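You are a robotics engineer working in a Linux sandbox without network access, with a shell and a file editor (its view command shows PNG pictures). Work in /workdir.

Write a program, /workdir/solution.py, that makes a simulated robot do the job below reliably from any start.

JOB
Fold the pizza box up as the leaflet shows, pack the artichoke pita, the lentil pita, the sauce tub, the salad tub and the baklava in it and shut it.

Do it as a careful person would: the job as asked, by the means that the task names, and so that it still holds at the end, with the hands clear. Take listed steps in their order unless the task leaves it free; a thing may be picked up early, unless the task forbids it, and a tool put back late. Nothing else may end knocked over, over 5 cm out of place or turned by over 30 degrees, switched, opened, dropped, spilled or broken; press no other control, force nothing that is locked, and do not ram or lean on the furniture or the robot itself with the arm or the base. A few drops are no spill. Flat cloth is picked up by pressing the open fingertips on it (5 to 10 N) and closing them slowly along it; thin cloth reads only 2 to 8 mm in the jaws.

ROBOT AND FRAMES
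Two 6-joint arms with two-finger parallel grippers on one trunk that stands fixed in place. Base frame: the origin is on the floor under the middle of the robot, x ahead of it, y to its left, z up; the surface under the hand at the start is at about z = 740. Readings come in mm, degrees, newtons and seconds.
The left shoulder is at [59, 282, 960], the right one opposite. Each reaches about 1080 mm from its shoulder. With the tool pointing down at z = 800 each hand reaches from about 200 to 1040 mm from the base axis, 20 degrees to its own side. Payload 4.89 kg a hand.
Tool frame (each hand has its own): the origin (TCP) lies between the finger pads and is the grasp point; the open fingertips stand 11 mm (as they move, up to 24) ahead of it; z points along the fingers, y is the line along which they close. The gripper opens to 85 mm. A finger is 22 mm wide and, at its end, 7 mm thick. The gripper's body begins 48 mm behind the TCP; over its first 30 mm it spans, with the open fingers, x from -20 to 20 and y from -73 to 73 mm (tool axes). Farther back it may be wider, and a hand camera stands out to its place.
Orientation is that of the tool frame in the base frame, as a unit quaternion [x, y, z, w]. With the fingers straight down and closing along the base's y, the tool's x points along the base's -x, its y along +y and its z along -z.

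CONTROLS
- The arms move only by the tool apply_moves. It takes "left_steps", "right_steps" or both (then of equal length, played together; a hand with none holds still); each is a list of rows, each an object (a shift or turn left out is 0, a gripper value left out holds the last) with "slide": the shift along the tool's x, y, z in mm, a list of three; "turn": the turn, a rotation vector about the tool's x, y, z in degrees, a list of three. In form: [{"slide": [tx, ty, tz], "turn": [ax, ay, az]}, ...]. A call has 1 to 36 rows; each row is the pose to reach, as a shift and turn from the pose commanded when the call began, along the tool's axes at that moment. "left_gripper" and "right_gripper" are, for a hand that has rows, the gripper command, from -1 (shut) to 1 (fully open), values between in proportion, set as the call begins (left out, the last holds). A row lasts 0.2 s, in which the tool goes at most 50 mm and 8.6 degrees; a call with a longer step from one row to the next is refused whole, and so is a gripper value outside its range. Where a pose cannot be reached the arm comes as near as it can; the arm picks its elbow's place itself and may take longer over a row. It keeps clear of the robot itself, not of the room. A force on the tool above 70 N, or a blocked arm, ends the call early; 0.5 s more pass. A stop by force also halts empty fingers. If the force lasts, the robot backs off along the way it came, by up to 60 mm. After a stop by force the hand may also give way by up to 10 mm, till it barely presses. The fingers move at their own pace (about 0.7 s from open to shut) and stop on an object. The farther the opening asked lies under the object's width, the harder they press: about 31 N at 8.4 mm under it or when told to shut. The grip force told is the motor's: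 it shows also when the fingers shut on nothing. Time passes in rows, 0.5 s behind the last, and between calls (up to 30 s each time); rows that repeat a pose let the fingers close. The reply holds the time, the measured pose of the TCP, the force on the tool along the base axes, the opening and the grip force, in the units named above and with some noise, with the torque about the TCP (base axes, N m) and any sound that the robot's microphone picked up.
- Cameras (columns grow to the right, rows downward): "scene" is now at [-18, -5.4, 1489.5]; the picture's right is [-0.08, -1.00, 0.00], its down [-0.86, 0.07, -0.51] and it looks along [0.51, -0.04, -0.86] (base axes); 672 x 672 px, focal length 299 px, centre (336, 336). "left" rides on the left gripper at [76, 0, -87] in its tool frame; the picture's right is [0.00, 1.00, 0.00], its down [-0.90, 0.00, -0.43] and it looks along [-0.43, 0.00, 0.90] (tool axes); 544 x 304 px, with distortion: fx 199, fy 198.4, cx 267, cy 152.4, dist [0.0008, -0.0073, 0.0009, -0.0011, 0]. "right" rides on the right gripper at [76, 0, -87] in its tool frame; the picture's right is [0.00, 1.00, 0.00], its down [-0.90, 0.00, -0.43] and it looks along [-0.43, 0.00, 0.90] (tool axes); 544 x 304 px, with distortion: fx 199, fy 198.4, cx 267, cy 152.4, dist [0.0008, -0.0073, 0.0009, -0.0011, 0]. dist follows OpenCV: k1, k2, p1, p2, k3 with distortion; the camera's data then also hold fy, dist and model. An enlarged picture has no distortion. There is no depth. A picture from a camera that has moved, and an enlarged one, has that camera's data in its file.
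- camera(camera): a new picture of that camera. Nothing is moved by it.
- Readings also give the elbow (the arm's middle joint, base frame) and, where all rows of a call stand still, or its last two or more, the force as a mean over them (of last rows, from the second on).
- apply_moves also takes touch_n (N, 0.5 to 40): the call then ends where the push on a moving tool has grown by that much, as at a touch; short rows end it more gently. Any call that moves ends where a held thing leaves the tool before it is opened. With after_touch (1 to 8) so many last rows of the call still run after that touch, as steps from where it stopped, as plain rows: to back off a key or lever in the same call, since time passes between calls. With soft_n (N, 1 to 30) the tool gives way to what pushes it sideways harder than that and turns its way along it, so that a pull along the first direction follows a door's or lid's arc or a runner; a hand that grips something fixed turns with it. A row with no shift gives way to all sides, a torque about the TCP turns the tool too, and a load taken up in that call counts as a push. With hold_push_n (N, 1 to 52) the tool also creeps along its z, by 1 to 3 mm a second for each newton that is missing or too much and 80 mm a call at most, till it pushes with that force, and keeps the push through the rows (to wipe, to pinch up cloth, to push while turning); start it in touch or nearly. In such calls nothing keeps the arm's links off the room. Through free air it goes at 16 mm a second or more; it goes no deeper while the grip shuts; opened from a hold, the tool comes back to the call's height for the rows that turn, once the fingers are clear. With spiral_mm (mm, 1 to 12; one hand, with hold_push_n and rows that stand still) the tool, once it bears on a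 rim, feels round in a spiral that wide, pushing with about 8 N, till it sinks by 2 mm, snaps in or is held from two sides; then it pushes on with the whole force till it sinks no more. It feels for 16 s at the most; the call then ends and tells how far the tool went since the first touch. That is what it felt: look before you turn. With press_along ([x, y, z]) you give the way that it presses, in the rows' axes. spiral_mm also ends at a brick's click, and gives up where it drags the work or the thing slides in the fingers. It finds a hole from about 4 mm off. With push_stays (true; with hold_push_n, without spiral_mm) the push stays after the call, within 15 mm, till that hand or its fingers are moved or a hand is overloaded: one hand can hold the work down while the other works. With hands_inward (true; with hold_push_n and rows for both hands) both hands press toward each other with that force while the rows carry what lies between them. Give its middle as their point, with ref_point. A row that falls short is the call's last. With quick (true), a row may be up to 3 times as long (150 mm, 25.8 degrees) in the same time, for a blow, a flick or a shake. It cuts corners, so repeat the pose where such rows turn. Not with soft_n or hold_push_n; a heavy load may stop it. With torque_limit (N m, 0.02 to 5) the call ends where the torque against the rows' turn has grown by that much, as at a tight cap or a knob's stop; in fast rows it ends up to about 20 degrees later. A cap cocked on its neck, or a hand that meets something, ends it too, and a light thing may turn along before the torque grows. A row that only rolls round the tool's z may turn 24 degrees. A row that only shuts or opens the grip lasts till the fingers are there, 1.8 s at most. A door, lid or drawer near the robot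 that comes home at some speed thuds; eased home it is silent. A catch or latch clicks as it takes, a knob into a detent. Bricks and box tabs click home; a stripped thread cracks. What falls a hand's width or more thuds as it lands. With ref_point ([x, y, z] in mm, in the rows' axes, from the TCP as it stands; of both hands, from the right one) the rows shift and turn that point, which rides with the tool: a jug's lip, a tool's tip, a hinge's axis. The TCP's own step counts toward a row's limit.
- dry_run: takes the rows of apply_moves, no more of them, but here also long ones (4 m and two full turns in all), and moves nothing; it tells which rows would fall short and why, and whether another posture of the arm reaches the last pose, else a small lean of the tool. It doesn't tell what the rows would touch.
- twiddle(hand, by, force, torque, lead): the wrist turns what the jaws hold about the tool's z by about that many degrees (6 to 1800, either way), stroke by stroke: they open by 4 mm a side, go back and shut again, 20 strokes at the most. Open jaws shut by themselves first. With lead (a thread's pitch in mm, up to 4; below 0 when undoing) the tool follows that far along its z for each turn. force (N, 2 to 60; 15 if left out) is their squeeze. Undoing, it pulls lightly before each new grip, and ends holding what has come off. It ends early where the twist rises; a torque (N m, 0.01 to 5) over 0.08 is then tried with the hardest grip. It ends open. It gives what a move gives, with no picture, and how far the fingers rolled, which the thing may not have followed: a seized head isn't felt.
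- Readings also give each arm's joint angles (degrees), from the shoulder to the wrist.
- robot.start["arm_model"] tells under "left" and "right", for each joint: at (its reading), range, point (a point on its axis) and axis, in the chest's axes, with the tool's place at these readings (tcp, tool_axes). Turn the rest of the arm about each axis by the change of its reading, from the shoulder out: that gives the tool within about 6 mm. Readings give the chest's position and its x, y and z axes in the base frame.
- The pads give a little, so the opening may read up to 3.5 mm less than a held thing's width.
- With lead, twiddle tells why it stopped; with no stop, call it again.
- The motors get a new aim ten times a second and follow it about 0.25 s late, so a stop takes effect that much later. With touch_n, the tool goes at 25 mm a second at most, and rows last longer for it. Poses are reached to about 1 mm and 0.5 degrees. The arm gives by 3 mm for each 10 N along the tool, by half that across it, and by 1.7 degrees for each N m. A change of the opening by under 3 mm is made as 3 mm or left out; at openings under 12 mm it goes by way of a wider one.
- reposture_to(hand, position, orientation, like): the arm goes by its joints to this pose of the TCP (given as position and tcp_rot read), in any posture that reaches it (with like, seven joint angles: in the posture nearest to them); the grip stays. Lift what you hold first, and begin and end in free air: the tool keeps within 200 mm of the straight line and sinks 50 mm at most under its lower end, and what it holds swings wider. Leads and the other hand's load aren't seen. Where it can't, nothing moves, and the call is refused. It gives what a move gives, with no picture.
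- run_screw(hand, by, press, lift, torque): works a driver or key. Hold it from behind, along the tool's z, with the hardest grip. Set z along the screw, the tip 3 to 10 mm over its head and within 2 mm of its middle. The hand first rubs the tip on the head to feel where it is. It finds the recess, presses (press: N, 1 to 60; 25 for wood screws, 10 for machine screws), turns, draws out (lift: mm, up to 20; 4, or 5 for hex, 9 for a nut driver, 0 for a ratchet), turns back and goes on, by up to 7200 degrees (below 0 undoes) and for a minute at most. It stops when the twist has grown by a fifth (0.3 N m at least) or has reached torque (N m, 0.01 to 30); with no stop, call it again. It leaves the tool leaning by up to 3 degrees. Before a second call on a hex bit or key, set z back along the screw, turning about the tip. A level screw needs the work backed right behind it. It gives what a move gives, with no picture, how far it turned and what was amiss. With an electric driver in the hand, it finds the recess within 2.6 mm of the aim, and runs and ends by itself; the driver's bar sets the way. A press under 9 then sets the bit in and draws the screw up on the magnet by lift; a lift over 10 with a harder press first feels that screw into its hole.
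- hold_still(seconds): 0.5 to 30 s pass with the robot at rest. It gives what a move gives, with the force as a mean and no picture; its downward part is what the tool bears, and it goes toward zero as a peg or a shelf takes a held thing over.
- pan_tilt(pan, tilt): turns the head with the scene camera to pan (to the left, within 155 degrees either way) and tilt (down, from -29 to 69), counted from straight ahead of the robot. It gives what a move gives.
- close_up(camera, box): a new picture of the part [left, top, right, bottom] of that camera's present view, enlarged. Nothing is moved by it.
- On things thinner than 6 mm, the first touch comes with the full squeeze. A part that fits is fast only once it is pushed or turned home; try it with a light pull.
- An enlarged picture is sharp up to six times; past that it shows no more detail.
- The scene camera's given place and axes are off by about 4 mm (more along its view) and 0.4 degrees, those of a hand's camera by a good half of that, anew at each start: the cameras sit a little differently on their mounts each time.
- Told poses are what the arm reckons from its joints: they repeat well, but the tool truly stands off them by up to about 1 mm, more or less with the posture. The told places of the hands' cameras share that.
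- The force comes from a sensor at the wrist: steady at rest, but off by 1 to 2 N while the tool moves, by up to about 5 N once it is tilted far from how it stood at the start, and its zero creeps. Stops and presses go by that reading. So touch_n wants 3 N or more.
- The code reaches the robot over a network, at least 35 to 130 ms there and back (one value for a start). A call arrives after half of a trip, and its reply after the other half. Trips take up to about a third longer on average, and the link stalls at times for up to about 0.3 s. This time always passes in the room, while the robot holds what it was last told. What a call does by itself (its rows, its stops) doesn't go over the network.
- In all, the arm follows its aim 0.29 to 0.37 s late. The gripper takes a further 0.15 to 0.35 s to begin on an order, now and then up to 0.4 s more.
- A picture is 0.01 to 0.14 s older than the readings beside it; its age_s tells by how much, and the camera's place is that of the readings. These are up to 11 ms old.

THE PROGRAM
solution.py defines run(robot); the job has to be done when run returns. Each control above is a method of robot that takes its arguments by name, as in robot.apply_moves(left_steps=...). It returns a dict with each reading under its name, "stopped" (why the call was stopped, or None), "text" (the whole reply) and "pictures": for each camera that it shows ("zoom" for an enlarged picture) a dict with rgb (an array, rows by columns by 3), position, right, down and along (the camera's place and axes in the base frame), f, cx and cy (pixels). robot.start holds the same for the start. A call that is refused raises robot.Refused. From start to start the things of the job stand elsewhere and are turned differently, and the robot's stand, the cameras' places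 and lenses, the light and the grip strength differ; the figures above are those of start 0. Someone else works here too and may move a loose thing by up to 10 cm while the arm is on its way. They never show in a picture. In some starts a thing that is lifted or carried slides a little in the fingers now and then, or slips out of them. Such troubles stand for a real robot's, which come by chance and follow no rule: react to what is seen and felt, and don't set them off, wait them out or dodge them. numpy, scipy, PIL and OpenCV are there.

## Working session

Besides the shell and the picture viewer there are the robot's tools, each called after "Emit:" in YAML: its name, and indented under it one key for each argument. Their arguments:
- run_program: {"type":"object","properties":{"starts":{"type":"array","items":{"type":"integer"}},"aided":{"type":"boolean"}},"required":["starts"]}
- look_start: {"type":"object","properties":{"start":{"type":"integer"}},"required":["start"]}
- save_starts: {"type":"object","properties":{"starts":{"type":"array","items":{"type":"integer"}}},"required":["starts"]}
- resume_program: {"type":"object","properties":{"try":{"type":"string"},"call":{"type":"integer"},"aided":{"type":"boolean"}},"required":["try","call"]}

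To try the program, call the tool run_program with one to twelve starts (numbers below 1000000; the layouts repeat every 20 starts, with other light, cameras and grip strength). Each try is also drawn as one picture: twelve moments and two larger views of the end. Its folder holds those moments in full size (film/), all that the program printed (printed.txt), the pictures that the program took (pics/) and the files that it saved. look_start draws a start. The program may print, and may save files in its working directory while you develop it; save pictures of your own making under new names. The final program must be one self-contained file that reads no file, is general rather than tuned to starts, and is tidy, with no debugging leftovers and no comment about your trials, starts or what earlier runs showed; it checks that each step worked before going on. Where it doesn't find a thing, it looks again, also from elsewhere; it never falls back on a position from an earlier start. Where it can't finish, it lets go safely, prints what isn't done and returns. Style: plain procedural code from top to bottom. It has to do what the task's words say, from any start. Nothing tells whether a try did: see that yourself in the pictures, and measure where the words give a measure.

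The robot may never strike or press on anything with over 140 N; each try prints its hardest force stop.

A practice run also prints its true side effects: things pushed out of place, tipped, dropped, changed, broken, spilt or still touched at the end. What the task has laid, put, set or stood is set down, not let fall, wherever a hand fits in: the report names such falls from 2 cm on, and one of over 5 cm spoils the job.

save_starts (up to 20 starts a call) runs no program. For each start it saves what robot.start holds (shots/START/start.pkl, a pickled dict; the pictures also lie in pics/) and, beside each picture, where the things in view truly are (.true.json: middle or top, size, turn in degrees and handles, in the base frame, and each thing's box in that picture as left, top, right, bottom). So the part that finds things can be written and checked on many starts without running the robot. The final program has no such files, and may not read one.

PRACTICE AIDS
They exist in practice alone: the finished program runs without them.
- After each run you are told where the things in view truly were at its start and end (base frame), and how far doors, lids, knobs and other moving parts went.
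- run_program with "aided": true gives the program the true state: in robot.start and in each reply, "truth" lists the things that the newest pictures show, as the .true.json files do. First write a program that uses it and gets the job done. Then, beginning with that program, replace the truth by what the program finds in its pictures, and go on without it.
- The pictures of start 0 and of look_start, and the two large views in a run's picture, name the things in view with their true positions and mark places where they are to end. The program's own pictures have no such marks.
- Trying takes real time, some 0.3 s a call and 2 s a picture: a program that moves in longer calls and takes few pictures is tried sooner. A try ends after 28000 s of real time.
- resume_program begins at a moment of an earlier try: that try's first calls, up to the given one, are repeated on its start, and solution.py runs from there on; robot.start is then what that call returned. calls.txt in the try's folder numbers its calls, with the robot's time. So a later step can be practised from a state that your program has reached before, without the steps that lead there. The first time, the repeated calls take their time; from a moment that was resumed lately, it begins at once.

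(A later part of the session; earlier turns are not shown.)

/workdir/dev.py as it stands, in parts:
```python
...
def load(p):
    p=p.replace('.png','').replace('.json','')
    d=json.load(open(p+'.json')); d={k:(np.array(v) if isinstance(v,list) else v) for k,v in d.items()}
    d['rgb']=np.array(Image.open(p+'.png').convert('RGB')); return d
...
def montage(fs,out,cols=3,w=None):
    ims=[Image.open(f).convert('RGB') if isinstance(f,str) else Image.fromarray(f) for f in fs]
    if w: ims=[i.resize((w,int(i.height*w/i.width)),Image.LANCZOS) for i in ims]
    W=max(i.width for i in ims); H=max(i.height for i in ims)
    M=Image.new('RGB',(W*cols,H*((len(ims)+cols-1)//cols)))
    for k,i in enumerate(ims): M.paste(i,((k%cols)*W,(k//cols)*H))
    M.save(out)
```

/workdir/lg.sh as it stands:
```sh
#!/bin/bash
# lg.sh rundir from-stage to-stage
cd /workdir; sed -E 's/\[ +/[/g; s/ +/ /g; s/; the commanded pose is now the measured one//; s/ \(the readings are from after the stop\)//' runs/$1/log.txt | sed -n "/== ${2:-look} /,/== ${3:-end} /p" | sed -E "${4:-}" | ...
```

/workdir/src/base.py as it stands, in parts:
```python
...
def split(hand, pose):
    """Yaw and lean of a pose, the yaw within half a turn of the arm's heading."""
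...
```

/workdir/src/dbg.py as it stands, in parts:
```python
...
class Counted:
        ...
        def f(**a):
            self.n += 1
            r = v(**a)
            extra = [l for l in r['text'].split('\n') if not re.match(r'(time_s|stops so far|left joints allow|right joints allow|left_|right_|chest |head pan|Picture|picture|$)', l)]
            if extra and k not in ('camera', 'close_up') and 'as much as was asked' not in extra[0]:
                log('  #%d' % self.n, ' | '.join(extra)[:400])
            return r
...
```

```bash
cd /workdir && ./lg.sh 040_start27 stand end | cut -c1-330
```

```text
== stand from call 165
glance back wall fw=90 iw=98 lfe=90 ls=89 rbe=91 rfe=90 rs=91 wt=81 box 439,174,741 y-4 t0
up t362 l[79.1 75.6 247.6] F[0.5 0.8 1.2] w0/20 bw=90 fw=90 iw=98 l=16 lf=58 rbe=91 rfe=90 rs=91 wt=81 box 440,173,741 y-4 t0
look bw=26 fw=90 iw=98 lfe=90 llw=94 l=2 lf=58 rlw=86 wt=81 box 440,173,741 y-4 t0
== pack from call 175
glance baklava {'name': 'baklava', 'centre': [241.0, 3.0, 752.0], 'size': [68.0, 46.0, 24.0], 'yaw': -9.0, 'tilt': 0, 'foot_top_z': [740.0, 764.0]}
grip t381 r[-186.8 -183.2 26. ] F[0.2 0. 0.6] w37/6 fw=90 iw=98 lfe=90 llw=94 ls=89 l=2 lf=58 rlw=86 wt=81 box 440,173,741 y-4 t0
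lifted t382 r[-186.7 -183.3 93.9] F[0.1 0.3 0. ] w37/6 fw=90 iw=98 lfe=90 llw=94 ls=89 l=2 lf=58 rlw=86 wt=81 box 440,173,741 y-4 t0
over t385 r[50.4 -0.4 37.9] F[-0.3 0.3 0.7] w37/5 bw=26 fw=90 iw=98 lfe=90 ls=89 rbe=91 rfe=90 rs=91 wt=81 box 440,173,741 y-4 t0
glance baklava {'name': 'baklava', 'centre': [490.0, 169.0, 755.0], 'size': [68.0, 46.0, 24.0], 'yaw': -4.0, 'tilt': 0, 'foot_top_z': [743.0, 767.0]}
glance sauce tub {'name': 'sauce tub', 'centre': [358.0, -173.0, 754.0], 'size': [53.0, 53.0, 28.0], 'yaw': 29.0, 'tilt': 0, 'foot_top_z': [740.0, 768.0]}
grip t398 r[-58.1 -350.2 24.8] F[0.3 0.2 0.8] w52/18 bw=26 llw=94 l=2 lf=58 rbe=91 rlw=86 box 440,173,741 y-4 t0
lifted t399 r[-58.3 -350.2 92.9] F[0.2 0.5 -0.7] w52/18 bw=26 llw=94 l=2 lf=58 rbe=91 rlw=86 box 440,173,741 y-4 t0
over t402 r[42.1 59.2 35.2] F[-0.2 0.1 0.4] w52/18 bw=26 iw=98 lbe=91 ls=89 l=2 lf=58 rbe=91 rfe=90 rs=91 box 440,173,741 y-4 t0
glance sauce tub {'name': 'sauce tub', 'centre': [488.0, 229.0, 757.0], 'size': [53.0, 53.0, 28.0], 'yaw': 86.0, 'tilt': 0, 'foot_top_z': [743.0, 771.0]}
glance salad tub {'name': 'salad tub', 'centre': [571.0, -164.0, 754.0], 'size': [53.0, 53.0, 28.0], 'yaw': 65.0, 'tilt': 0, 'foot_top_z': [740.0, 768.0]}
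grip t415 r[153.4 -327.3 24.8] F[-0.3 -0.3 0.6] w52/17 bw=25 lbe=91 llw=94 l=2 lf=58 rbe=91 rfe=90 rlw=86 box 441,173,741 y-4 t0
lifted t416 r[153.2 -327. 92.8] F[-0.4 0.2 -0.9] w52/17 bw=25 lbe=91 llw=94 l=2 lf=58 rbe=91 rfe=90 rlw=86 box 441,173,741 y-4 t0
over t419 r[41.3 -56.7 35.6] F[0. -0.1 0.1] w52/18 fw=90 iw=98 lfe=90 ls=89 lf=58 rbe=91 rfe=90 rs=91 wt=81 box 441,173,741 y-4 t0
glance salad tub {'name': 'salad tub', 'centre': [477.0, 114.0, 757.0], 'size': [53.0, 53.0, 28.0], 'yaw': 85.0, 'tilt': 0, 'foot_top_z': [743.0, 771.0]}
glance artichoke pita {'name': 'artichoke pita', 'centre': [368.0, -64.0, 753.0], 'size': [100.0, 54.0, 26.0], 'yaw': -79.0, 'tilt': 0, 'foot_top_z': [740.0, 766.0]}
grip t431 r[-54.3 -242. 23.7] F[0. -0.1 1.6] w52/5 fw=90 iw=98 lfe=90 llw=94 l=2 lf=58 rfe=90 rlw=86 wt=81 box 441,173,741 y-4 t0
 #211 stopped in row 2 (right hand): the held thing left the tool
lifted t432 r[-54.3 -241.6 91.4] F[-0.2 0.5 -0.3] w50/0 stopped in row 2 (right hand): the held thing left the tool; the comma fw=90 iw=98 lfe=90 llw=94 l=2 lf=58 rfe=90 rlw=86 wt=81 box 441,173,741 y-4 t0
glance artichoke pita {'name': 'artichoke pita', 'centre': [371.0, -62.0, 753.0], 'size': [100.0, 54.0, 26.0], 'yaw': -79.0, 'tilt': 0, 'foot_top_z': [740.0, 766.0]}
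glance artichoke pita {'name': 'artichoke pita', 'centre': [371.0, -62.0, 753.0], 'size': [100.0, 54.0, 26.0], 'yaw': -79.0, 'tilt': 0, 'foot_top_z': [740.0, 766.0]}
grip t446 r[-52.9 -239.1 24.3] F[-0.4 0.4 1.5] w52/4 fw=90 iw=98 lfe=90 llw=94 l=2 lf=58 rfe=90 rlw=86 wt=81 box 441,173,741 y-4 t0
 #219 stopped in row 2 (right hand): the held thing left the tool
lifted t447 r[-52.6 -239.4 92.8] F[-0.7 0.2 -0.4] w50/0 stopped in row 2 (right hand): the held thing left the tool; the comma fw=90 iw=98 lfe=90 llw=94 l=2 lf=58 rfe=90 rlw=86 wt=81 box 441,173,741 y-4 t0
glance artichoke pita {'name': 'artichoke pita', 'centre': [374.0, -61.0, 753.0], 'size': [100.0, 54.0, 26.0], 'yaw': -80.0, 'tilt': 0, 'foot_top_z': [740.0, 766.0]}
glance artichoke pita {'name': 'artichoke pita', 'centre': [374.0, -61.0, 753.0], 'size': [100.0, 54.0, 26.0], 'yaw': -80.0, 'tilt': 0, 'foot_top_z': [740.0, 766.0]}
grip t462 r[-49.7 -238.1 24.3] F[-0.4 0.5 1.2] w52/4 fw=90 iw=98 lfe=90 llw=94 l=2 lf=58 rfe=90 rlw=86 wt=81 box 441,173,741 y-4 t0
lifted t463 r[-49.2 -238.4 92.3] F[0.2 0. -1.3] w52/4 fw=90 iw=98 lfe=90 llw=94 l=2 lf=58 rfe=90 rlw=86 wt=81 box 441,173,741 y-4 t0
over t467 r[-36.1 40.8 35.1] F[-0. 0.5 0.4] w52/4 bw=25 fw=90 iw=98 lbe=91 lfe=90 ls=89 rbe=91 rs=91 wt=81 box 441,173,741 y-4 t0
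glance artichoke pita {'name': 'artichoke pita', 'centre': [407.0, 216.0, 756.0], 'size': [100.0, 54.0, 26.0], 'yaw': 176.0, 'tilt': 0, 'foot_top_z': [743.0, 769.0]}
glance lentil pita {'name': 'lentil pita', 'centre': [548.0, -67.0, 753.0], 'size': [100.0, 54.0, 26.0], 'yaw': 171.0, 'tilt': 0, 'foot_top_z': [740.0, 766.0]}
grip t479 r[123.5 -232.5 24.2] F[-0.1 0.5 0.4] w53/4 bw=25 fw=90 iw=98 llw=94 l=2 lf=58 rfe=90 rlw=86 wt=81 box 441,173,741 y-4 t0
lifted t480 r[123.1 -232.9 92.8] F[-0.5 -0.4 -0.8] w52/4 bw=25 fw=90 iw=98 llw=94 l=2 lf=58 rfe=90 rlw=86 wt=81 box 441,173,741 y-4 t0
over t483 r[-37.8 -39. 35.6] F[0.1 0.3 -0.4] w52/3 fw=90 iw=98 lbe=91 lfe=90 ls=89 lf=58 rfe=90 rs=91 wt=81 box 441,173,741 y-4 t0
glance lentil pita {'name': 'lentil pita', 'centre': [401.0, 135.0, 756.0], 'size': [100.0, 54.0, 26.0], 'yaw': 176.0, 'tilt': 0, 'foot_top_z': [743.0, 769.0]}
look bw=25 fw=90 iw=98 lfe=90 llw=94 lf=58 rlw=86 wt=81 box 441,172,741 y-4 t0
== shut from call 244
 #248 stopped in row 23 (left hand): the force on the tool passed its limit at 98 N
lowered t504 r[1.8 -123.2 75.7] F[-2. -4.4 6.4] w0/16 l[5.8 46.4 162.4] F[-0.9 1.4 4.1] w0/16 stopped in row 23 (left hand): the force on the tool passed its limit fw=90 iw=97 lfe=91 llw=94 l=39 lf=58 rfe=90 rlw=83 wt=82
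caught t511 r[1.2 -96.1 127.7] F[0.3 -2.5 1.9] w70/0 l[5.6 47.1 163.2] F[0.5 1.1 4.2] w0/16 fw=90 iw=97 lfe=90 llw=94 l=41 lf=126 rfe=90 rlw=83 wt=82 box 443,166,741 y-4 t0
stop t514 r[1.3 -96.2 127.1] F[0.7 -0.3 0.5] w70/0 l[-0.9 122.6 59.9] F[0.6 0.9 0.9] w0/16 bw=80 fw=90 iw=97 lbe=91 lfe=90 l=25 rbe=91 rfe=90 wt=82 box 443,165,741 y-4 t0
bend t515 r[0.7 -84.9 114. ] F[-0.1 -0.6 0. ] w70/0 l[-0.8 122.4 59.9] F[-0. 0.4 1.2] w0/20 bw=80 fw=90 iw=97 lbe=91 lfe=90 l=25 rbe=91 rfe=90 wt=82 box 442,165,741 y-4 t0
bend t516 r[1.5 -73.6 104.1] F[0.6 -0.9 0.4] w70/0 l[-0.8 122.4 60. ] F[-0.2 0.2 1.3] w0/16 bw=80 fw=90 iw=97 lbe=91 lfe=90 l=25 rbe=91 rfe=90 wt=82 box 442,164,741 y-4 t0
bend t517 r[1.6 -60.8 98.7] F[0.5 -0.9 0.7] w70/0 l[-0.8 122.4 59.9] F[0.2 0.5 1.4] w0/16 bw=80 fw=90 iw=97 lbe=91 lfe=90 l=25 rbe=91 rfe=90 wt=82 box 442,164,741 y-4 t0
bend t518 r[1.1 -63.2 84.7] F[0.2 -0.2 0.4] w70/0 l[-0.8 122.4 59.9] F[0.3 0.4 0.9] w0/20 bw=80 fw=90 iw=97 lbe=91 lfe=90 l=25 rbe=91 rfe=90 wt=82 box 442,164,741 y-4 t0
shut t520 r[1.4 -88.4 68.6] F[-0.1 0.1 0.6] w70/0 l[-0.8 122.4 59.9] F[0.2 0.7 1. ] w0/16 bw=80 fw=90 iw=97 lbe=91 lfe=90 l=25 rbe=91 rfe=90 wt=82 box 442,164,741 y-4 t0
free t522 r[1.2 -88.5 168.7] F[0. 0. -0.1] w70/0 l[-1.5 175.1 172.2] F[0.3 -0.1 0.2] w0/20 bw=58 fw=90 iw=97 lfe=90 llw=94 l=23 lf=64 rlw=83 wt=82 box 442,164,741 y-4 t0
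look bw=55 fw=90 iw=97 lfe=90 llw=94 l=22 lf=64 rlw=83 wt=82 box 442,164,741 y-4 t0
== end at call 260
```

```bash
cd /workdir && ./lg.sh 040_start27 carry stand 's/(fw=90|iw=9.|wt=8.|[lr]fe=9.) //g' | cut -c1-200; for s in 29 46 57 72; do echo $s; ./lg.sh 040_start$s stand pack | grep look | cut -c1-200; done; grep -n "passed its limit\|stopped" runs/040_start46/log.txt | cut -c1-260
```

```text
== carry from call 92
slid t202 l[36.2 202.8 28.5] F[1.9 7. 17.8] w0/16 r[-29.2 -170.9 28.5] F[0. 5.5 15.1] w0/16 ls=89 box 384,172,741 y0 t0
look lbe=-36 ls=89 rbe=-37 box 384,171,742 y0 t0
== ear3 from call 98
squeezed t220 l[100.1 86. 53.8] F[3. -0.4 2.6] w8/10 ls=89 rbe=172 rs=91 box 385,171,741 y0 t0
== ear4 from call 105
squeezed t236 r[-98.7 78.6 52.4] F[-1.2 -1.9 -0.4] w8/19 lbe=172 ls=89 rbe=91 box 385,171,742 y0 t0
look lbe=91 ls=89 rbe=91 box 385,171,742 y0 t0
== back from call 115
edge 9.0 t253 l[-18.5 416.6 25.5] F[-0.3 29. 0.9] w0/16 lbe=91 ls=89 rbe=91 rs=91 box 384,170,742 y-1 t0
edge 5.2 t254 l[-18.7 416.7 24.8] F[3.7 18.7 0.8] w0/16 lbe=91 ls=89 rbe=91 rs=91 box 384,170,742 y-1 t0
pried [0.1 -0.3 0.8] t256 l[-18.7 394.6 64.3] F[1. 11.2 11.8] w0/16 lbe=91 ls=89 lf=61 rbe=91 rs=91 box 384,170,742 y-1 t0
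under t261 l[-19.3 417.8 27.7] F[1.4 0.8 0.9] w0/21 lbe=91 ls=89 lf=31 rbe=91 rs=91 box 384,170,742 y-1 t0
up t271 l[-0.2 76.7 291.5] F[0.2 0.2 1.2] w0/16 bw=86 ls=89 lf=31 rs=91 box 384,169,741 y-1 t0
glance back wall lbe=91 ls=89 rbe=91 rs=91 box 384,169,741 y-1 t0
== lay from call 128
== wing1 from call 134
edge 10.0 t292 l[128.8 235.5 27.9] F[22.9 -1.5 2.9] w35/12 lbe=91 ls=89 lf=28 rbe=91 box 383,171,742 y-1 t0
pried [1. -0.8 1.5] t294 l[106.9 235.8 66.5] F[15.8 0. 14.1] w33/8 lbe=91 ls=89 lf=28 rbe=91 rlw=60 box 383,171,742 y-1 t0
flat t300 l[50.5 235.5 35.4] F[2.8 -0.1 10.9] w31/1 r[-48.4 228.4 27.8] F[-6.7 -9. 42.9] w0/16 lbe=91 ls=89 lf=28 rbe=91 rlw=172 rs=91 box 383,171,742 y-1 t0
glance far wing lbe=91 ls=89 lf=28 rbe=91 rlw=94 box 383,171,742 y-1 t0
== room from call 141
shoved t306 r[28. 229.5 28.2] F[-3.4 0.4 14.5] w0/16 lbe=91 ls=89 lf=28 rbe=91 rlw=94 box 435,173,742 y-4 t0
== flap from call 144
flap t314 l[55.8 369.7 49.4] F[0.9 4.6 0.5] w0/16 lbe=91 ls=89 lf=117 rbe=91 rlw=94 rs=91 box 435,173,742 y-4 t0
glance lid flap lbe=91 ls=89 lf=58 rbe=91 rlw=94 rs=91 box 435,173,742 y-4 t0
== wing2 from call 148
edge 10.0 t326 r[-46. 233. 30.1] F[-1.3 -1.3 7.9] w31/1 lbe=91 ls=89 lf=58 rbe=91 rlw=86 box 437,174,742 y-4 t0
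edge 16.0 t327 r[-40.6 233.4 30.1] F[-4. -0.1 7.5] w31/3 lbe=91 ls=89 lf=58 rbe=91 rlw=86 box 437,174,742 y-4 t0
edge 21.2 t328 r[-35.2 233.3 30.1] F[-3.8 -0.4 7.3] w31/2 lbe=91 ls=89 lf=58 rbe=91 rlw=86 box 437,174,742 y-4 t0
pried [0.6 -0.3 0.6] t332 r[-11. 232.8 53. ] F[0.7 -0.4 0. ] w30/0 lbe=91 ls=89 lf=58 rbe=91 rlw=86 box 437,174,742 y-4 t0
edge 12.0 t336 r[-55.8 234.7 28. ] F[-29.4 -3.2 6.3] w36/16 lbe=91 ls=89 lf=58 rbe=91 rlw=86 box 439,174,742 y-4 t0
edge 10.0 t337 r[-56.1 234.7 28. ] F[-27.1 -2.1 6.1] w36/15 lbe=91 ls=89 lf=58 rbe=91 rlw=86 box 439,174,742 y-4 t0
pried [0.6 -0.3 0.6] t339 r[-29.6 232.7 69.1] F[-12.4 -8.9 15.8] w33/7 lbe=91 llw=67 ls=89 lf=58 rbe=91 rlw=86 box 439,174,742 y-4 t0
flat t345 r[27.1 234. 35.5] F[-0.2 -0.2 5.8] w31/1 l[128.8 249.4 27.8] F[11.8 -2.4 46. ] w0/16 lbe=91 llw=172 ls=89 lf=58 rbe=91 rlw=86 box 439,174,742 y-4 t0
glance near wing lbe=91 llw=94 ls=89 lf=58 rbe=91 rlw=86 box 439,174,742 y-4 t0
== stand from call 165
29
look bw=26 fw=90 iw=98 lfe=90 llw=94 l=2 lf=56 rlw=93 wt=81 box 715,69,741 y-2 t0
46
look bw=26 fw=90 iw=98 lfe=90 llw=94 l=2 lf=57 rlw=91 wt=81 box 462,85,741 y-2 t0
57
look bw=25 fw=90 iw=98 lfe=90 llw=93 l=3 lf=58 rlw=93 wt=81 box 466,210,741 y-1 t0
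72
look bw=26 fw=90 iw=98 lfe=90 llw=94 lf=57 rlw=87 wt=82 box 432,47,741 y-6 t0
4:  #5 stopped in row 17 (left hand): the force on the tool passed its limit at 70 N (the readings are from after the stop); the commanded pose is now the measured one
5:slid t13 l[192.4 291.5  28.8] F[ 2.6 -0.7  0.8] w0/22 r[-35.2 -10.6  29.6] F[-0.6 -1.1  1. ] w0/22 stopped in row 17 (left hand): the force on the tool passed its limit   box 427,195,741 y5 t0
39:  #80 stopped in row 3 (right hand): the held thing left the tool; the commanded pose is now the measured one
```

```bash
cd /workdir && ./lg.sh 040_start46 look far | cut -c1-250; ls runs/040_start46 | head -30; ls runs/040_start46/pics | head; cat runs/040_start46/printed.txt | head -20; python3 -c "
import json
print(json.load(open('edges.json'))['6'], json.load(open('places.json'))['6'])
print([t for t in json.load(open('shots/6/pics/000_scene.true.json'))['things'] if t['name']=='pizza box'])"; head -12 runs/040_start46/calls.txt | cut -c1-200
```

```text
== look from call 0
look box 433,172,741 y24 t0
== place from call 3
 #5 stopped in row 17 (left hand): the force on the tool passed its limit at 70 N
slid t13 l[192.4 291.5 28.8] F[2.6 -0.7 0.8] w0/22 r[-35.2 -10.6 29.6] F[-0.6 -1.1 1. ] w0/22 stopped in row 17 (left hand): the force on the tool passed its limit box 427,195,741 y5 t0
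look box 427,195,741 y5 t0
slid t25 l[87.6 308.5 28.1] F[-5.4 6.1 17.1] w0/18 r[-27.5 -51.2 28.8] F[3.5 -2.1 12.5] w0/18 box 425,192,741 y0 t0
look box 425,192,742 y0 t0
== far from call 15
calls.txt
film
film.png
log.txt
pics
printed.txt
solution.py
state_103.pkl
state_110.pkl
state_120.pkl
state_133.pkl
state_139.pkl
state_146.pkl
state_149.pkl
state_15.pkl
state_153.pkl
state_163.pkl
state_173.pkl
state_226.pkl
state_242.pkl
state_29.pkl
state_3.pkl
state_40.pkl
state_47.pkl
state_57.pkl
state_70.pkl
state_75.pkl
state_97.pkl
truth_102.json
truth_103.json
000_left.json
000_left.png
000_right.json
000_right.png
000_scene.json
000_scene.png
002_left.json
002_left.png
003_right.json
003_right.png
{'front': 250, 'left': 599.9999084472656, 'yaw': 0.0} [[424.25, 191.52986659290747], [432.5, 84.52986659290747]]
[{'name': 'pizza box', 'centre': [433.0, 172.0, 741.0], 'size': [203.0, 213.0, 3.0], 'yaw': 24.0, 'tilt': 0, 'foot_top_z': [740.0, 743.0], 'box': [231, 318, 323, 400]}]
1 3.5 s apply_moves
2 3.5 s camera
3 3.5 s camera
4 9.0 s apply_moves
5 12.8 s apply_moves
6 13.7 s apply_moves
7 17.9 s apply_moves
8 18.0 s camera
9 18.0 s camera
10 22.5 s apply_moves
11 24.7 s apply_moves
12 25.6 s apply_moves
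```

```bash
cd /workdir && cat dev.py chk.py; cat edges.json; echo; cat places.json; nproc; free -g
```

```text
import json, numpy as np, cv2, glob
from PIL import Image
def load(p):
    p=p.replace('.png','').replace('.json','')
    d=json.load(open(p+'.json')); d={k:(np.array(v) if isinstance(v,list) else v) for k,v in d.items()}
    d['rgb']=np.array(Image.open(p+'.png').convert('RGB')); return d
def proj(c,P):
    P=np.asarray(P,float)-c['position']
    z=P@c['along']; x=P@c['right']/z; y=P@c['down']/z
    if c.get('dist') is not None:
        k1,k2,p1,p2,k3=c['dist']; r=x*x+y*y; g=1+k1*r+k2*r*r+k3*r**3
        x,y=x*g+2*p1*x*y+p2*(r+2*x*x), y*g+p1*(r+2*y*y)+2*p2*x*y
    return np.stack([c['cx']+c['f']*x,c['cy']+c.get('fy',c['f'])*y],-1)
def rect(c,o,yaw,z,xr,yr,s):
    a=np.radians(yaw); ex=np.array([np.cos(a),np.sin(a),0]); ey=np.array([-np.sin(a),np.cos(a),0])
    X,Y=np.meshgrid(np.arange(xr[1],xr[0],-1/s),np.arange(yr[1],yr[0],-1/s),indexing='ij')
    P=np.array([o[0],o[1],z])+X[...,None]*ex+Y[...,None]*ey
    uv=(proj(c,P)-0.5).astype(np.float32)
    return cv2.remap(c['rgb'],uv[...,0],uv[...,1],cv2.INTER_CUBIC)
def montage(fs,out,cols=3,w=None):
    ims=[Image.open(f).convert('RGB') if isinstance(f,str) else Image.fromarray(f) for f in fs]
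    if w: ims=[i.resize((w,int(i.height*w/i.width)),Image.LANCZOS) for i in ims]
    W=max(i.width for i in ims); H=max(i.height for i in ims)
    M=Image.new('RGB',(W*cols,H*((len(ims)+cols-1)//cols)))
    for k,i in enumerate(ims): M.paste(i,((k%cols)*W,(k//cols)*H))
    M.save(out)
import sys, mock, importlib, collections
from multiprocessing import Pool
sol=importlib.import_module('solution')
def one(i):
    m=mock.Mock(i); sol.run(m); return i,m.t,m.worst
if __name__=='__main__':
    T=collections.defaultdict(list)
    res=Pool(2).map(one,list(map(int,sys.argv[1:] or range(20))))
    for i,t,w in res:
        for k,(d,what,n) in w.items():
            if k[1]=='arms' and d>5 and all(x.startswith(('pad','link','fol')) for x in what.split('/')): continue
            T[k].append((d,i,what,n))
    print('t',round(res[0][1]))
    for k,v in T.items():
        v.sort(); print(*k,'|',' '.join('%d:%.0f'%(i,d) for d,i,_,_ in v[:9]),'|',v[0][2],'#%d'%v[0][3])
{"0": {"front": 250, "left": 658.0, "yaw": 0.0}, "1": {"front": 250, "left": 652.0, "yaw": 0.0}, "2": {"front": 250, "left": 638.3052978515625, "yaw": -0.23578643798828125}, "3": {"front": 350, "left": 743.0791625976562, "yaw": -0.3350677490234375}, "4": {"front": 200, "left": 597.9999084472656, "yaw": 0.0}, "5": {"front": 250, "left": 625.9999084472656, "yaw": 0.0}, "6": {"front": 250, "left": 599.9999084472656, "yaw": 0.0}, "7": {"front": 200, "left": 696.8830718994141, "yaw": -0.32646942138671875}, "8": {"front": 250, "left": 645.9999084472656, "yaw": 0.0}, "9": {"front": 550, "left": 635.5163879394531, "yaw": -0.5280609130859375}, "10": {"front": 250, "left": 705.4168853759766, "yaw": -0.6560287475585938}, "11": {"front": 300, "left": 632.7493286132812, "yaw": 0.434050589799881}, "12": {"front": 200, "left": 594.0, "yaw":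 0.0}, "13": {"front": 300, "left": 548.4816589355469, "yaw": -0.14324188232421875}, "14": {"front": 300, "left": 593.0859985351562, "yaw": 0.21620947122573853}, "15": {"front": 350, "left": 644.3626098632812, "yaw": -0.13140869140625}, "16": {"front": 300, "left": 692.0, "yaw": 0.0}, "17": {"front": 250, "left": 688.4565887451172, "yaw": -0.1600494384765625}, "18": {"front": 300, "left": 644.9508666992188, "yaw": 0.18909430503845215}, "19": {"front": 250, "left": 648.0, "yaw": 0.0}}
{"0": [[420.25, 199.55556865650317], [424.5, 92.55556865650318]], "1": [[425.25, 237.23168048893797], [434.5, 130.23168048893797]], "2": [[421.75, 232.9216785693264], [427.5, 123.8818921052007]], "3": [[521.75, 343.0288465123732], [520.0, 236.02884651237324]], "4": [[375.25, 207.06945083906314], [384.5, 101.81392621233698]], "5": [[428.75, 231.6522006027656], [441.5, 124.65220060276559]], "6": [[424.25, 191.52986659290747], [432.5, 84.52986659290747]], "7": [[375.75, 280.7229582399839], [385.5, 168.97193328060558]], "8": [[425.25, 216.76222392113363], [434.5, 109.76222392113363]], "9": [[723.75, 179.32049535629238], [715.0, 72.32049535629238]], "10": [[430.25, 289.7980051474408], [444.5, 182.79800514744082]], "11": [[474.25, 217.4417137629217], [482.5, 105.58494925684622]], "12": [[370.75, 152.45942459224946], [375.5, 45.45942459224946]], "13": [[477.75, 66.90797937129443], [489.5, -40.09202062870557]], "14": [[475.5, 165.57101594617208], [485.0, 58.57101594617208]], "15": [[523.25, 245.4665364865839], [520.0, 138.4665364865839]], "16": [[469.25, 292.4152617816578], [472.5, 177.74139040828652]], "17": [[428.25, 313.7741923378037], [440.5, 206.80156614696676]], "18": [[475.5, 256.4911574957773], [485.0, 149.02792630655128]], "19": [[421.25, 209.49218743654868], [426.5, 102.49218743654868]]}2
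               total        used        free      shared  buff/cache   available
Mem:               3           0           3           0           0           3
Swap:              0           0           0
```

```bash
cd /workdir && python3 -c "
import dev
dev.montage(['shots/%d/pics/000_scene.png'%i for i in (3,6,9,12,13,14)],'/tmp/m.png',3,560)"; cat shots/6/pics/000_scene.json; cat shots/6/pics/000_left.json; python3 -c "
import json
for t in json.load(open('/workdir/shots/6/pics/000_scene.true.json'))['things']: print(t)"
```

```text
{"position": [-13.7, -1.2, 1494.0], "right": [-0.0156, -0.9999, 0.0], "down": [-0.8242, 0.0128, -0.5662], "along": [0.5661, -0.0088, -0.8243], "f": 296.2, "cx": 336.0, "cy": 336.0, "age_s": 0.112}{"position": [509.2, 259.8, 1085.3], "right": [-0.0005, 1.0, -0.0003], "down": [0.9027, 0.0006, 0.4303], "along": [0.4303, -0.0, -0.9027], "f": 199.0, "cx": 267.0, "cy": 152.4, "fy": 198.4, "dist": [0.0008, -0.0073, 0.0009, -0.0011, 0], "model": "radial", "age_s": 0.122}{'name': 'pizza box', 'centre': [433.0, 172.0, 741.0], 'size': [203.0, 213.0, 3.0], 'yaw': 24.0, 'tilt': 0, 'foot_top_z': [740.0, 743.0], 'box': [231, 318, 323, 400]}
{'name': 'artichoke pita', 'centre': [396.0, -131.0, 753.0], 'size': [100.0, 54.0, 26.0], 'yaw': 29.0, 'tilt': 0, 'foot_top_z': [740.0, 766.0], 'box': [370, 345, 399, 376]}
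{'name': 'pizza box inside', 'top': [433.0, 173.0, 743.0], 'size': [176.0, 176.0], 'yaw': 24.0}
{'name': 'lentil pita', 'centre': [560.0, -93.0, 753.0], 'size': [100.0, 54.0, 26.0], 'yaw': 3.0, 'tilt': 0, 'foot_top_z': [740.0, 766.0], 'box': [355, 303, 374, 331]}
{'name': 'sauce tub', 'centre': [455.0, -248.0, 754.0], 'size': [53.0, 53.0, 28.0], 'yaw': 166.0, 'tilt': 0, 'foot_top_z': [740.0, 768.0], 'box': [410, 334, 429, 353]}
{'name': 'salad tub', 'centre': [294.0, -111.0, 754.0], 'size': [53.0, 53.0, 28.0], 'yaw': -82.0, 'tilt': 0, 'foot_top_z': [740.0, 768.0], 'box': [368, 385, 388, 407]}
{'name': 'baklava', 'centre': [566.0, -201.0, 752.0], 'size': [68.0, 46.0, 24.0], 'yaw': 34.0, 'tilt': 0, 'foot_top_z': [740.0, 764.0], 'box': [390, 307, 405, 324]}
{'name': 'pizza box right side', 'centre': [550.0, 224.0, 741.0], 'moves': 'turns', 'axis': [0.41, -0.91, 0.0], 'pivot': [526.0, 213.0, 741.0], 'now': 0.0, 'shut_open': [90.0, 0.0], 'box': [228, 306, 297, 341]}
{'name': 'box leaflet', 'centre': [737.0, 129.0, 873.0], 'size': [420.0, 193.0, 265.0], 'yaw': -89.0, 'tilt': 0, 'foot_top_z': [740.0, 1005.0], 'box': [219, 199, 360, 302]}
{'name': 'pizza box right back ear', 'centre': [496.0, 345.0, 741.0], 'handles': [[483.0, 364.0, 741.0]], 'moves': 'turns', 'axis': [0.91, 0.41, 0.0], 'pivot': [509.0, 318.0, 741.0], 'now': 0.0, 'shut_open': [90.0, 0.0], 'box': [209, 329, 232, 347]}
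{'name': 'pizza box right front ear', 'centre': [604.0, 102.0, 741.0], 'handles': [[609.0, 80.0, 741.0]], 'moves': 'turns', 'axis': [-0.91, -0.41, 0.0], 'pivot': [593.0, 130.0, 741.0], 'now': -0.0, 'shut_open': [90.0, 0.0], 'box': [291, 303, 313, 317]}
{'name': 'pizza box back wall', 'centre': [379.0, 293.0, 741.0], 'moves': 'turns', 'axis': [0.91, 0.41, 0.0], 'pivot': [390.0, 269.0, 741.0], 'now': -0.0, 'shut_open': [90.0, 0.0], 'box': [213, 341, 249, 408]}
{'name': 'slotted comb', 'centre': [564.0, -515.0, 764.0], 'size': [240.0, 8.0, 32.0], 'yaw': -90.0, 'tilt': 0, 'foot_top_z': [748.0, 780.0], 'box': [459, 307, 540, 317]}
{'name': 'pizza box front wall', 'centre': [488.0, 50.0, 741.0], 'moves': 'turns', 'axis': [-0.91, -0.41, 0.0], 'pivot': [477.0, 74.0, 741.0], 'now': -0.0, 'shut_open': [90.0, 0.0], 'box': [298, 312, 341, 369]}
{'name': 'slotted comb', 'centre': [516.0, -515.0, 764.0], 'size': [240.0, 8.0, 32.0], 'yaw': -90.0, 'tilt': 0, 'foot_top_z': [748.0, 780.0], 'box': [463, 320, 547, 329]}
{'name': 'pizza box right lid wing', 'centre': [434.0, 462.0, 741.0], 'handles': [[443.0, 479.0, 741.0]], 'moves': 'turns', 'axis': [0.41, -0.91, 0.0], 'pivot': [416.0, 450.0, 741.0], 'now': 0.0, 'shut_open': [90.0, 0.0], 'box': [143, 344, 211, 374]}
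```

View /tmp/m.png

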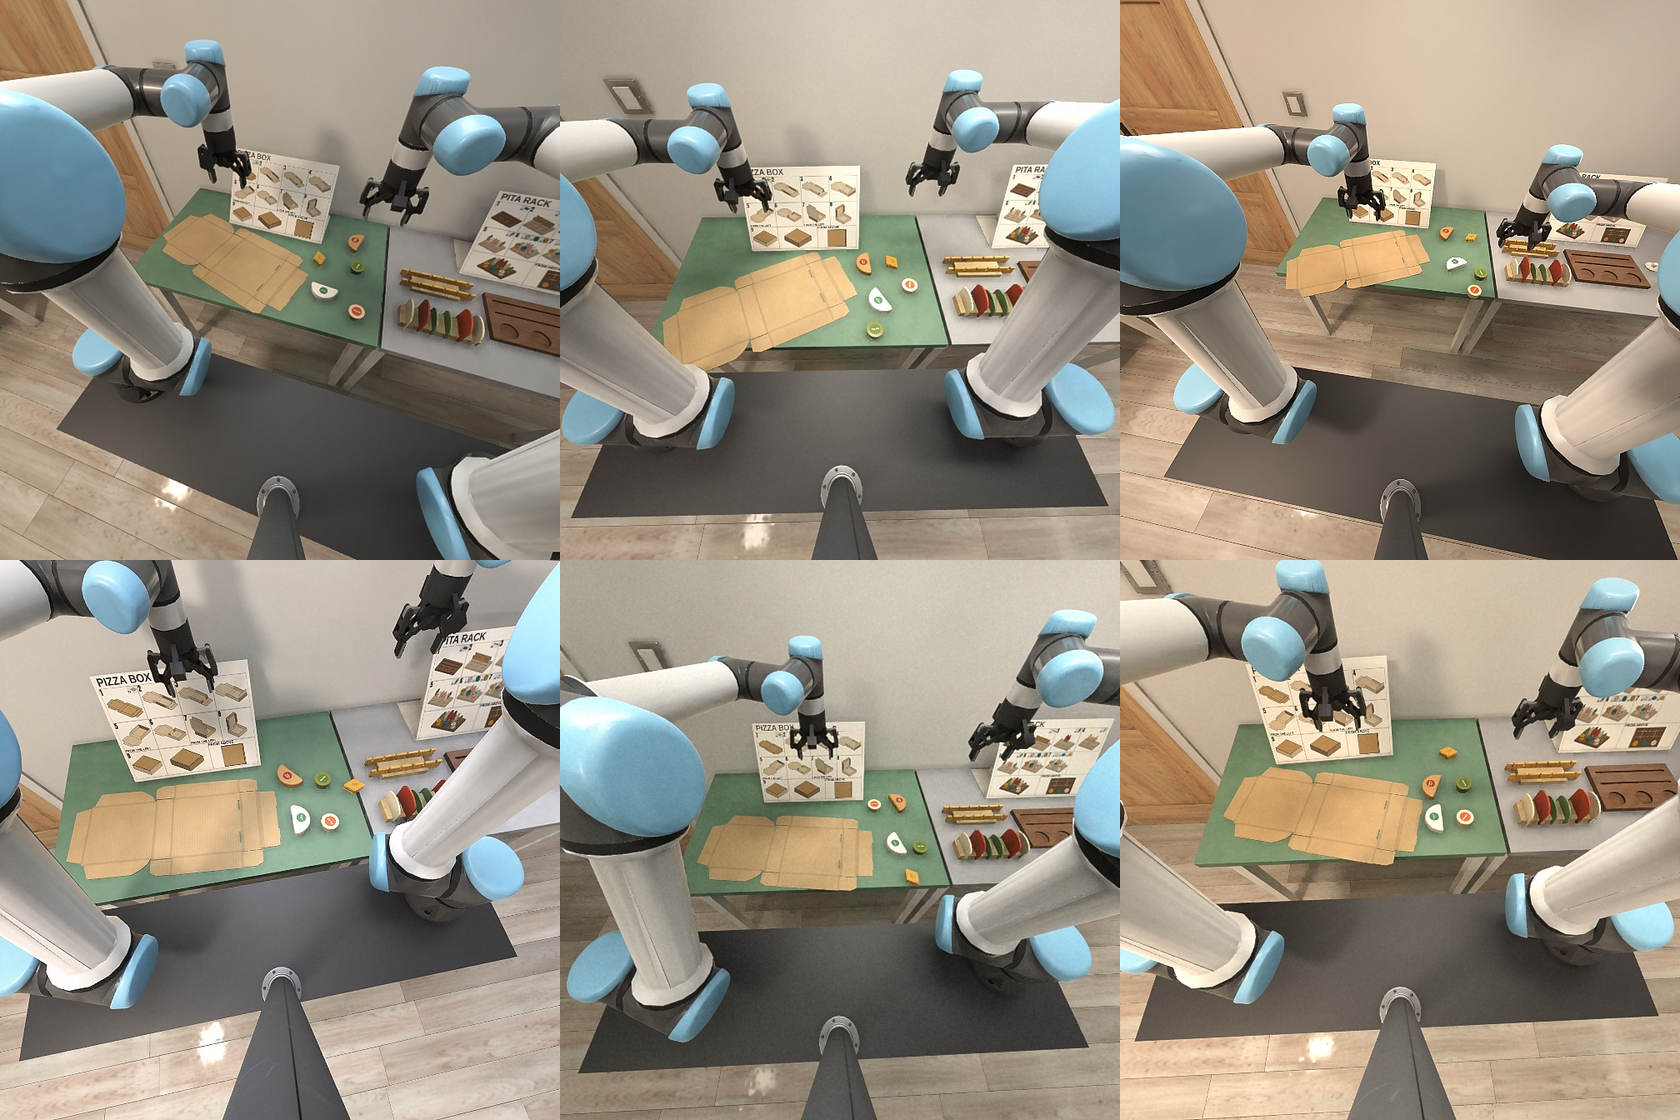

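```bash
cd /workdir && ls runs/040_start29/pics/*.png | xargs -n1 basename | tr '\n' ' '; python3 -c "
import dev,glob
fs=sorted(glob.glob('runs/040_start29/pics/*.png'))
fs=[f for f in fs if not f.split('/')[-1].startswith('000')]
dev.montage(fs[:21],'/tmp/m.png',3)
dev.montage(fs[21:42],'/tmp/m2.png',3)"
```

```text
000_left.png 000_right.png 000_scene.png 002_left.png 003_right.png 010_left.png 011_right.png 029_left.png 030_right.png 045_left.png 046_right.png 068_left.png 069_right.png 109_left.png 110_right.png 116_left.png 117_right.png 136_left.png 137_right.png 152_left.png 167_left.png 172_left.png 185_right.png 189_left.png 195_left.png 196_right.png 198_right.png 207_right.png 209_right.png 218_right.png 220_right.png 229_right.png 231_right.png 239_right.png 242_right.png 250_right.png 252_left.png 253_right.png 270_left.png 271_right.png 
```

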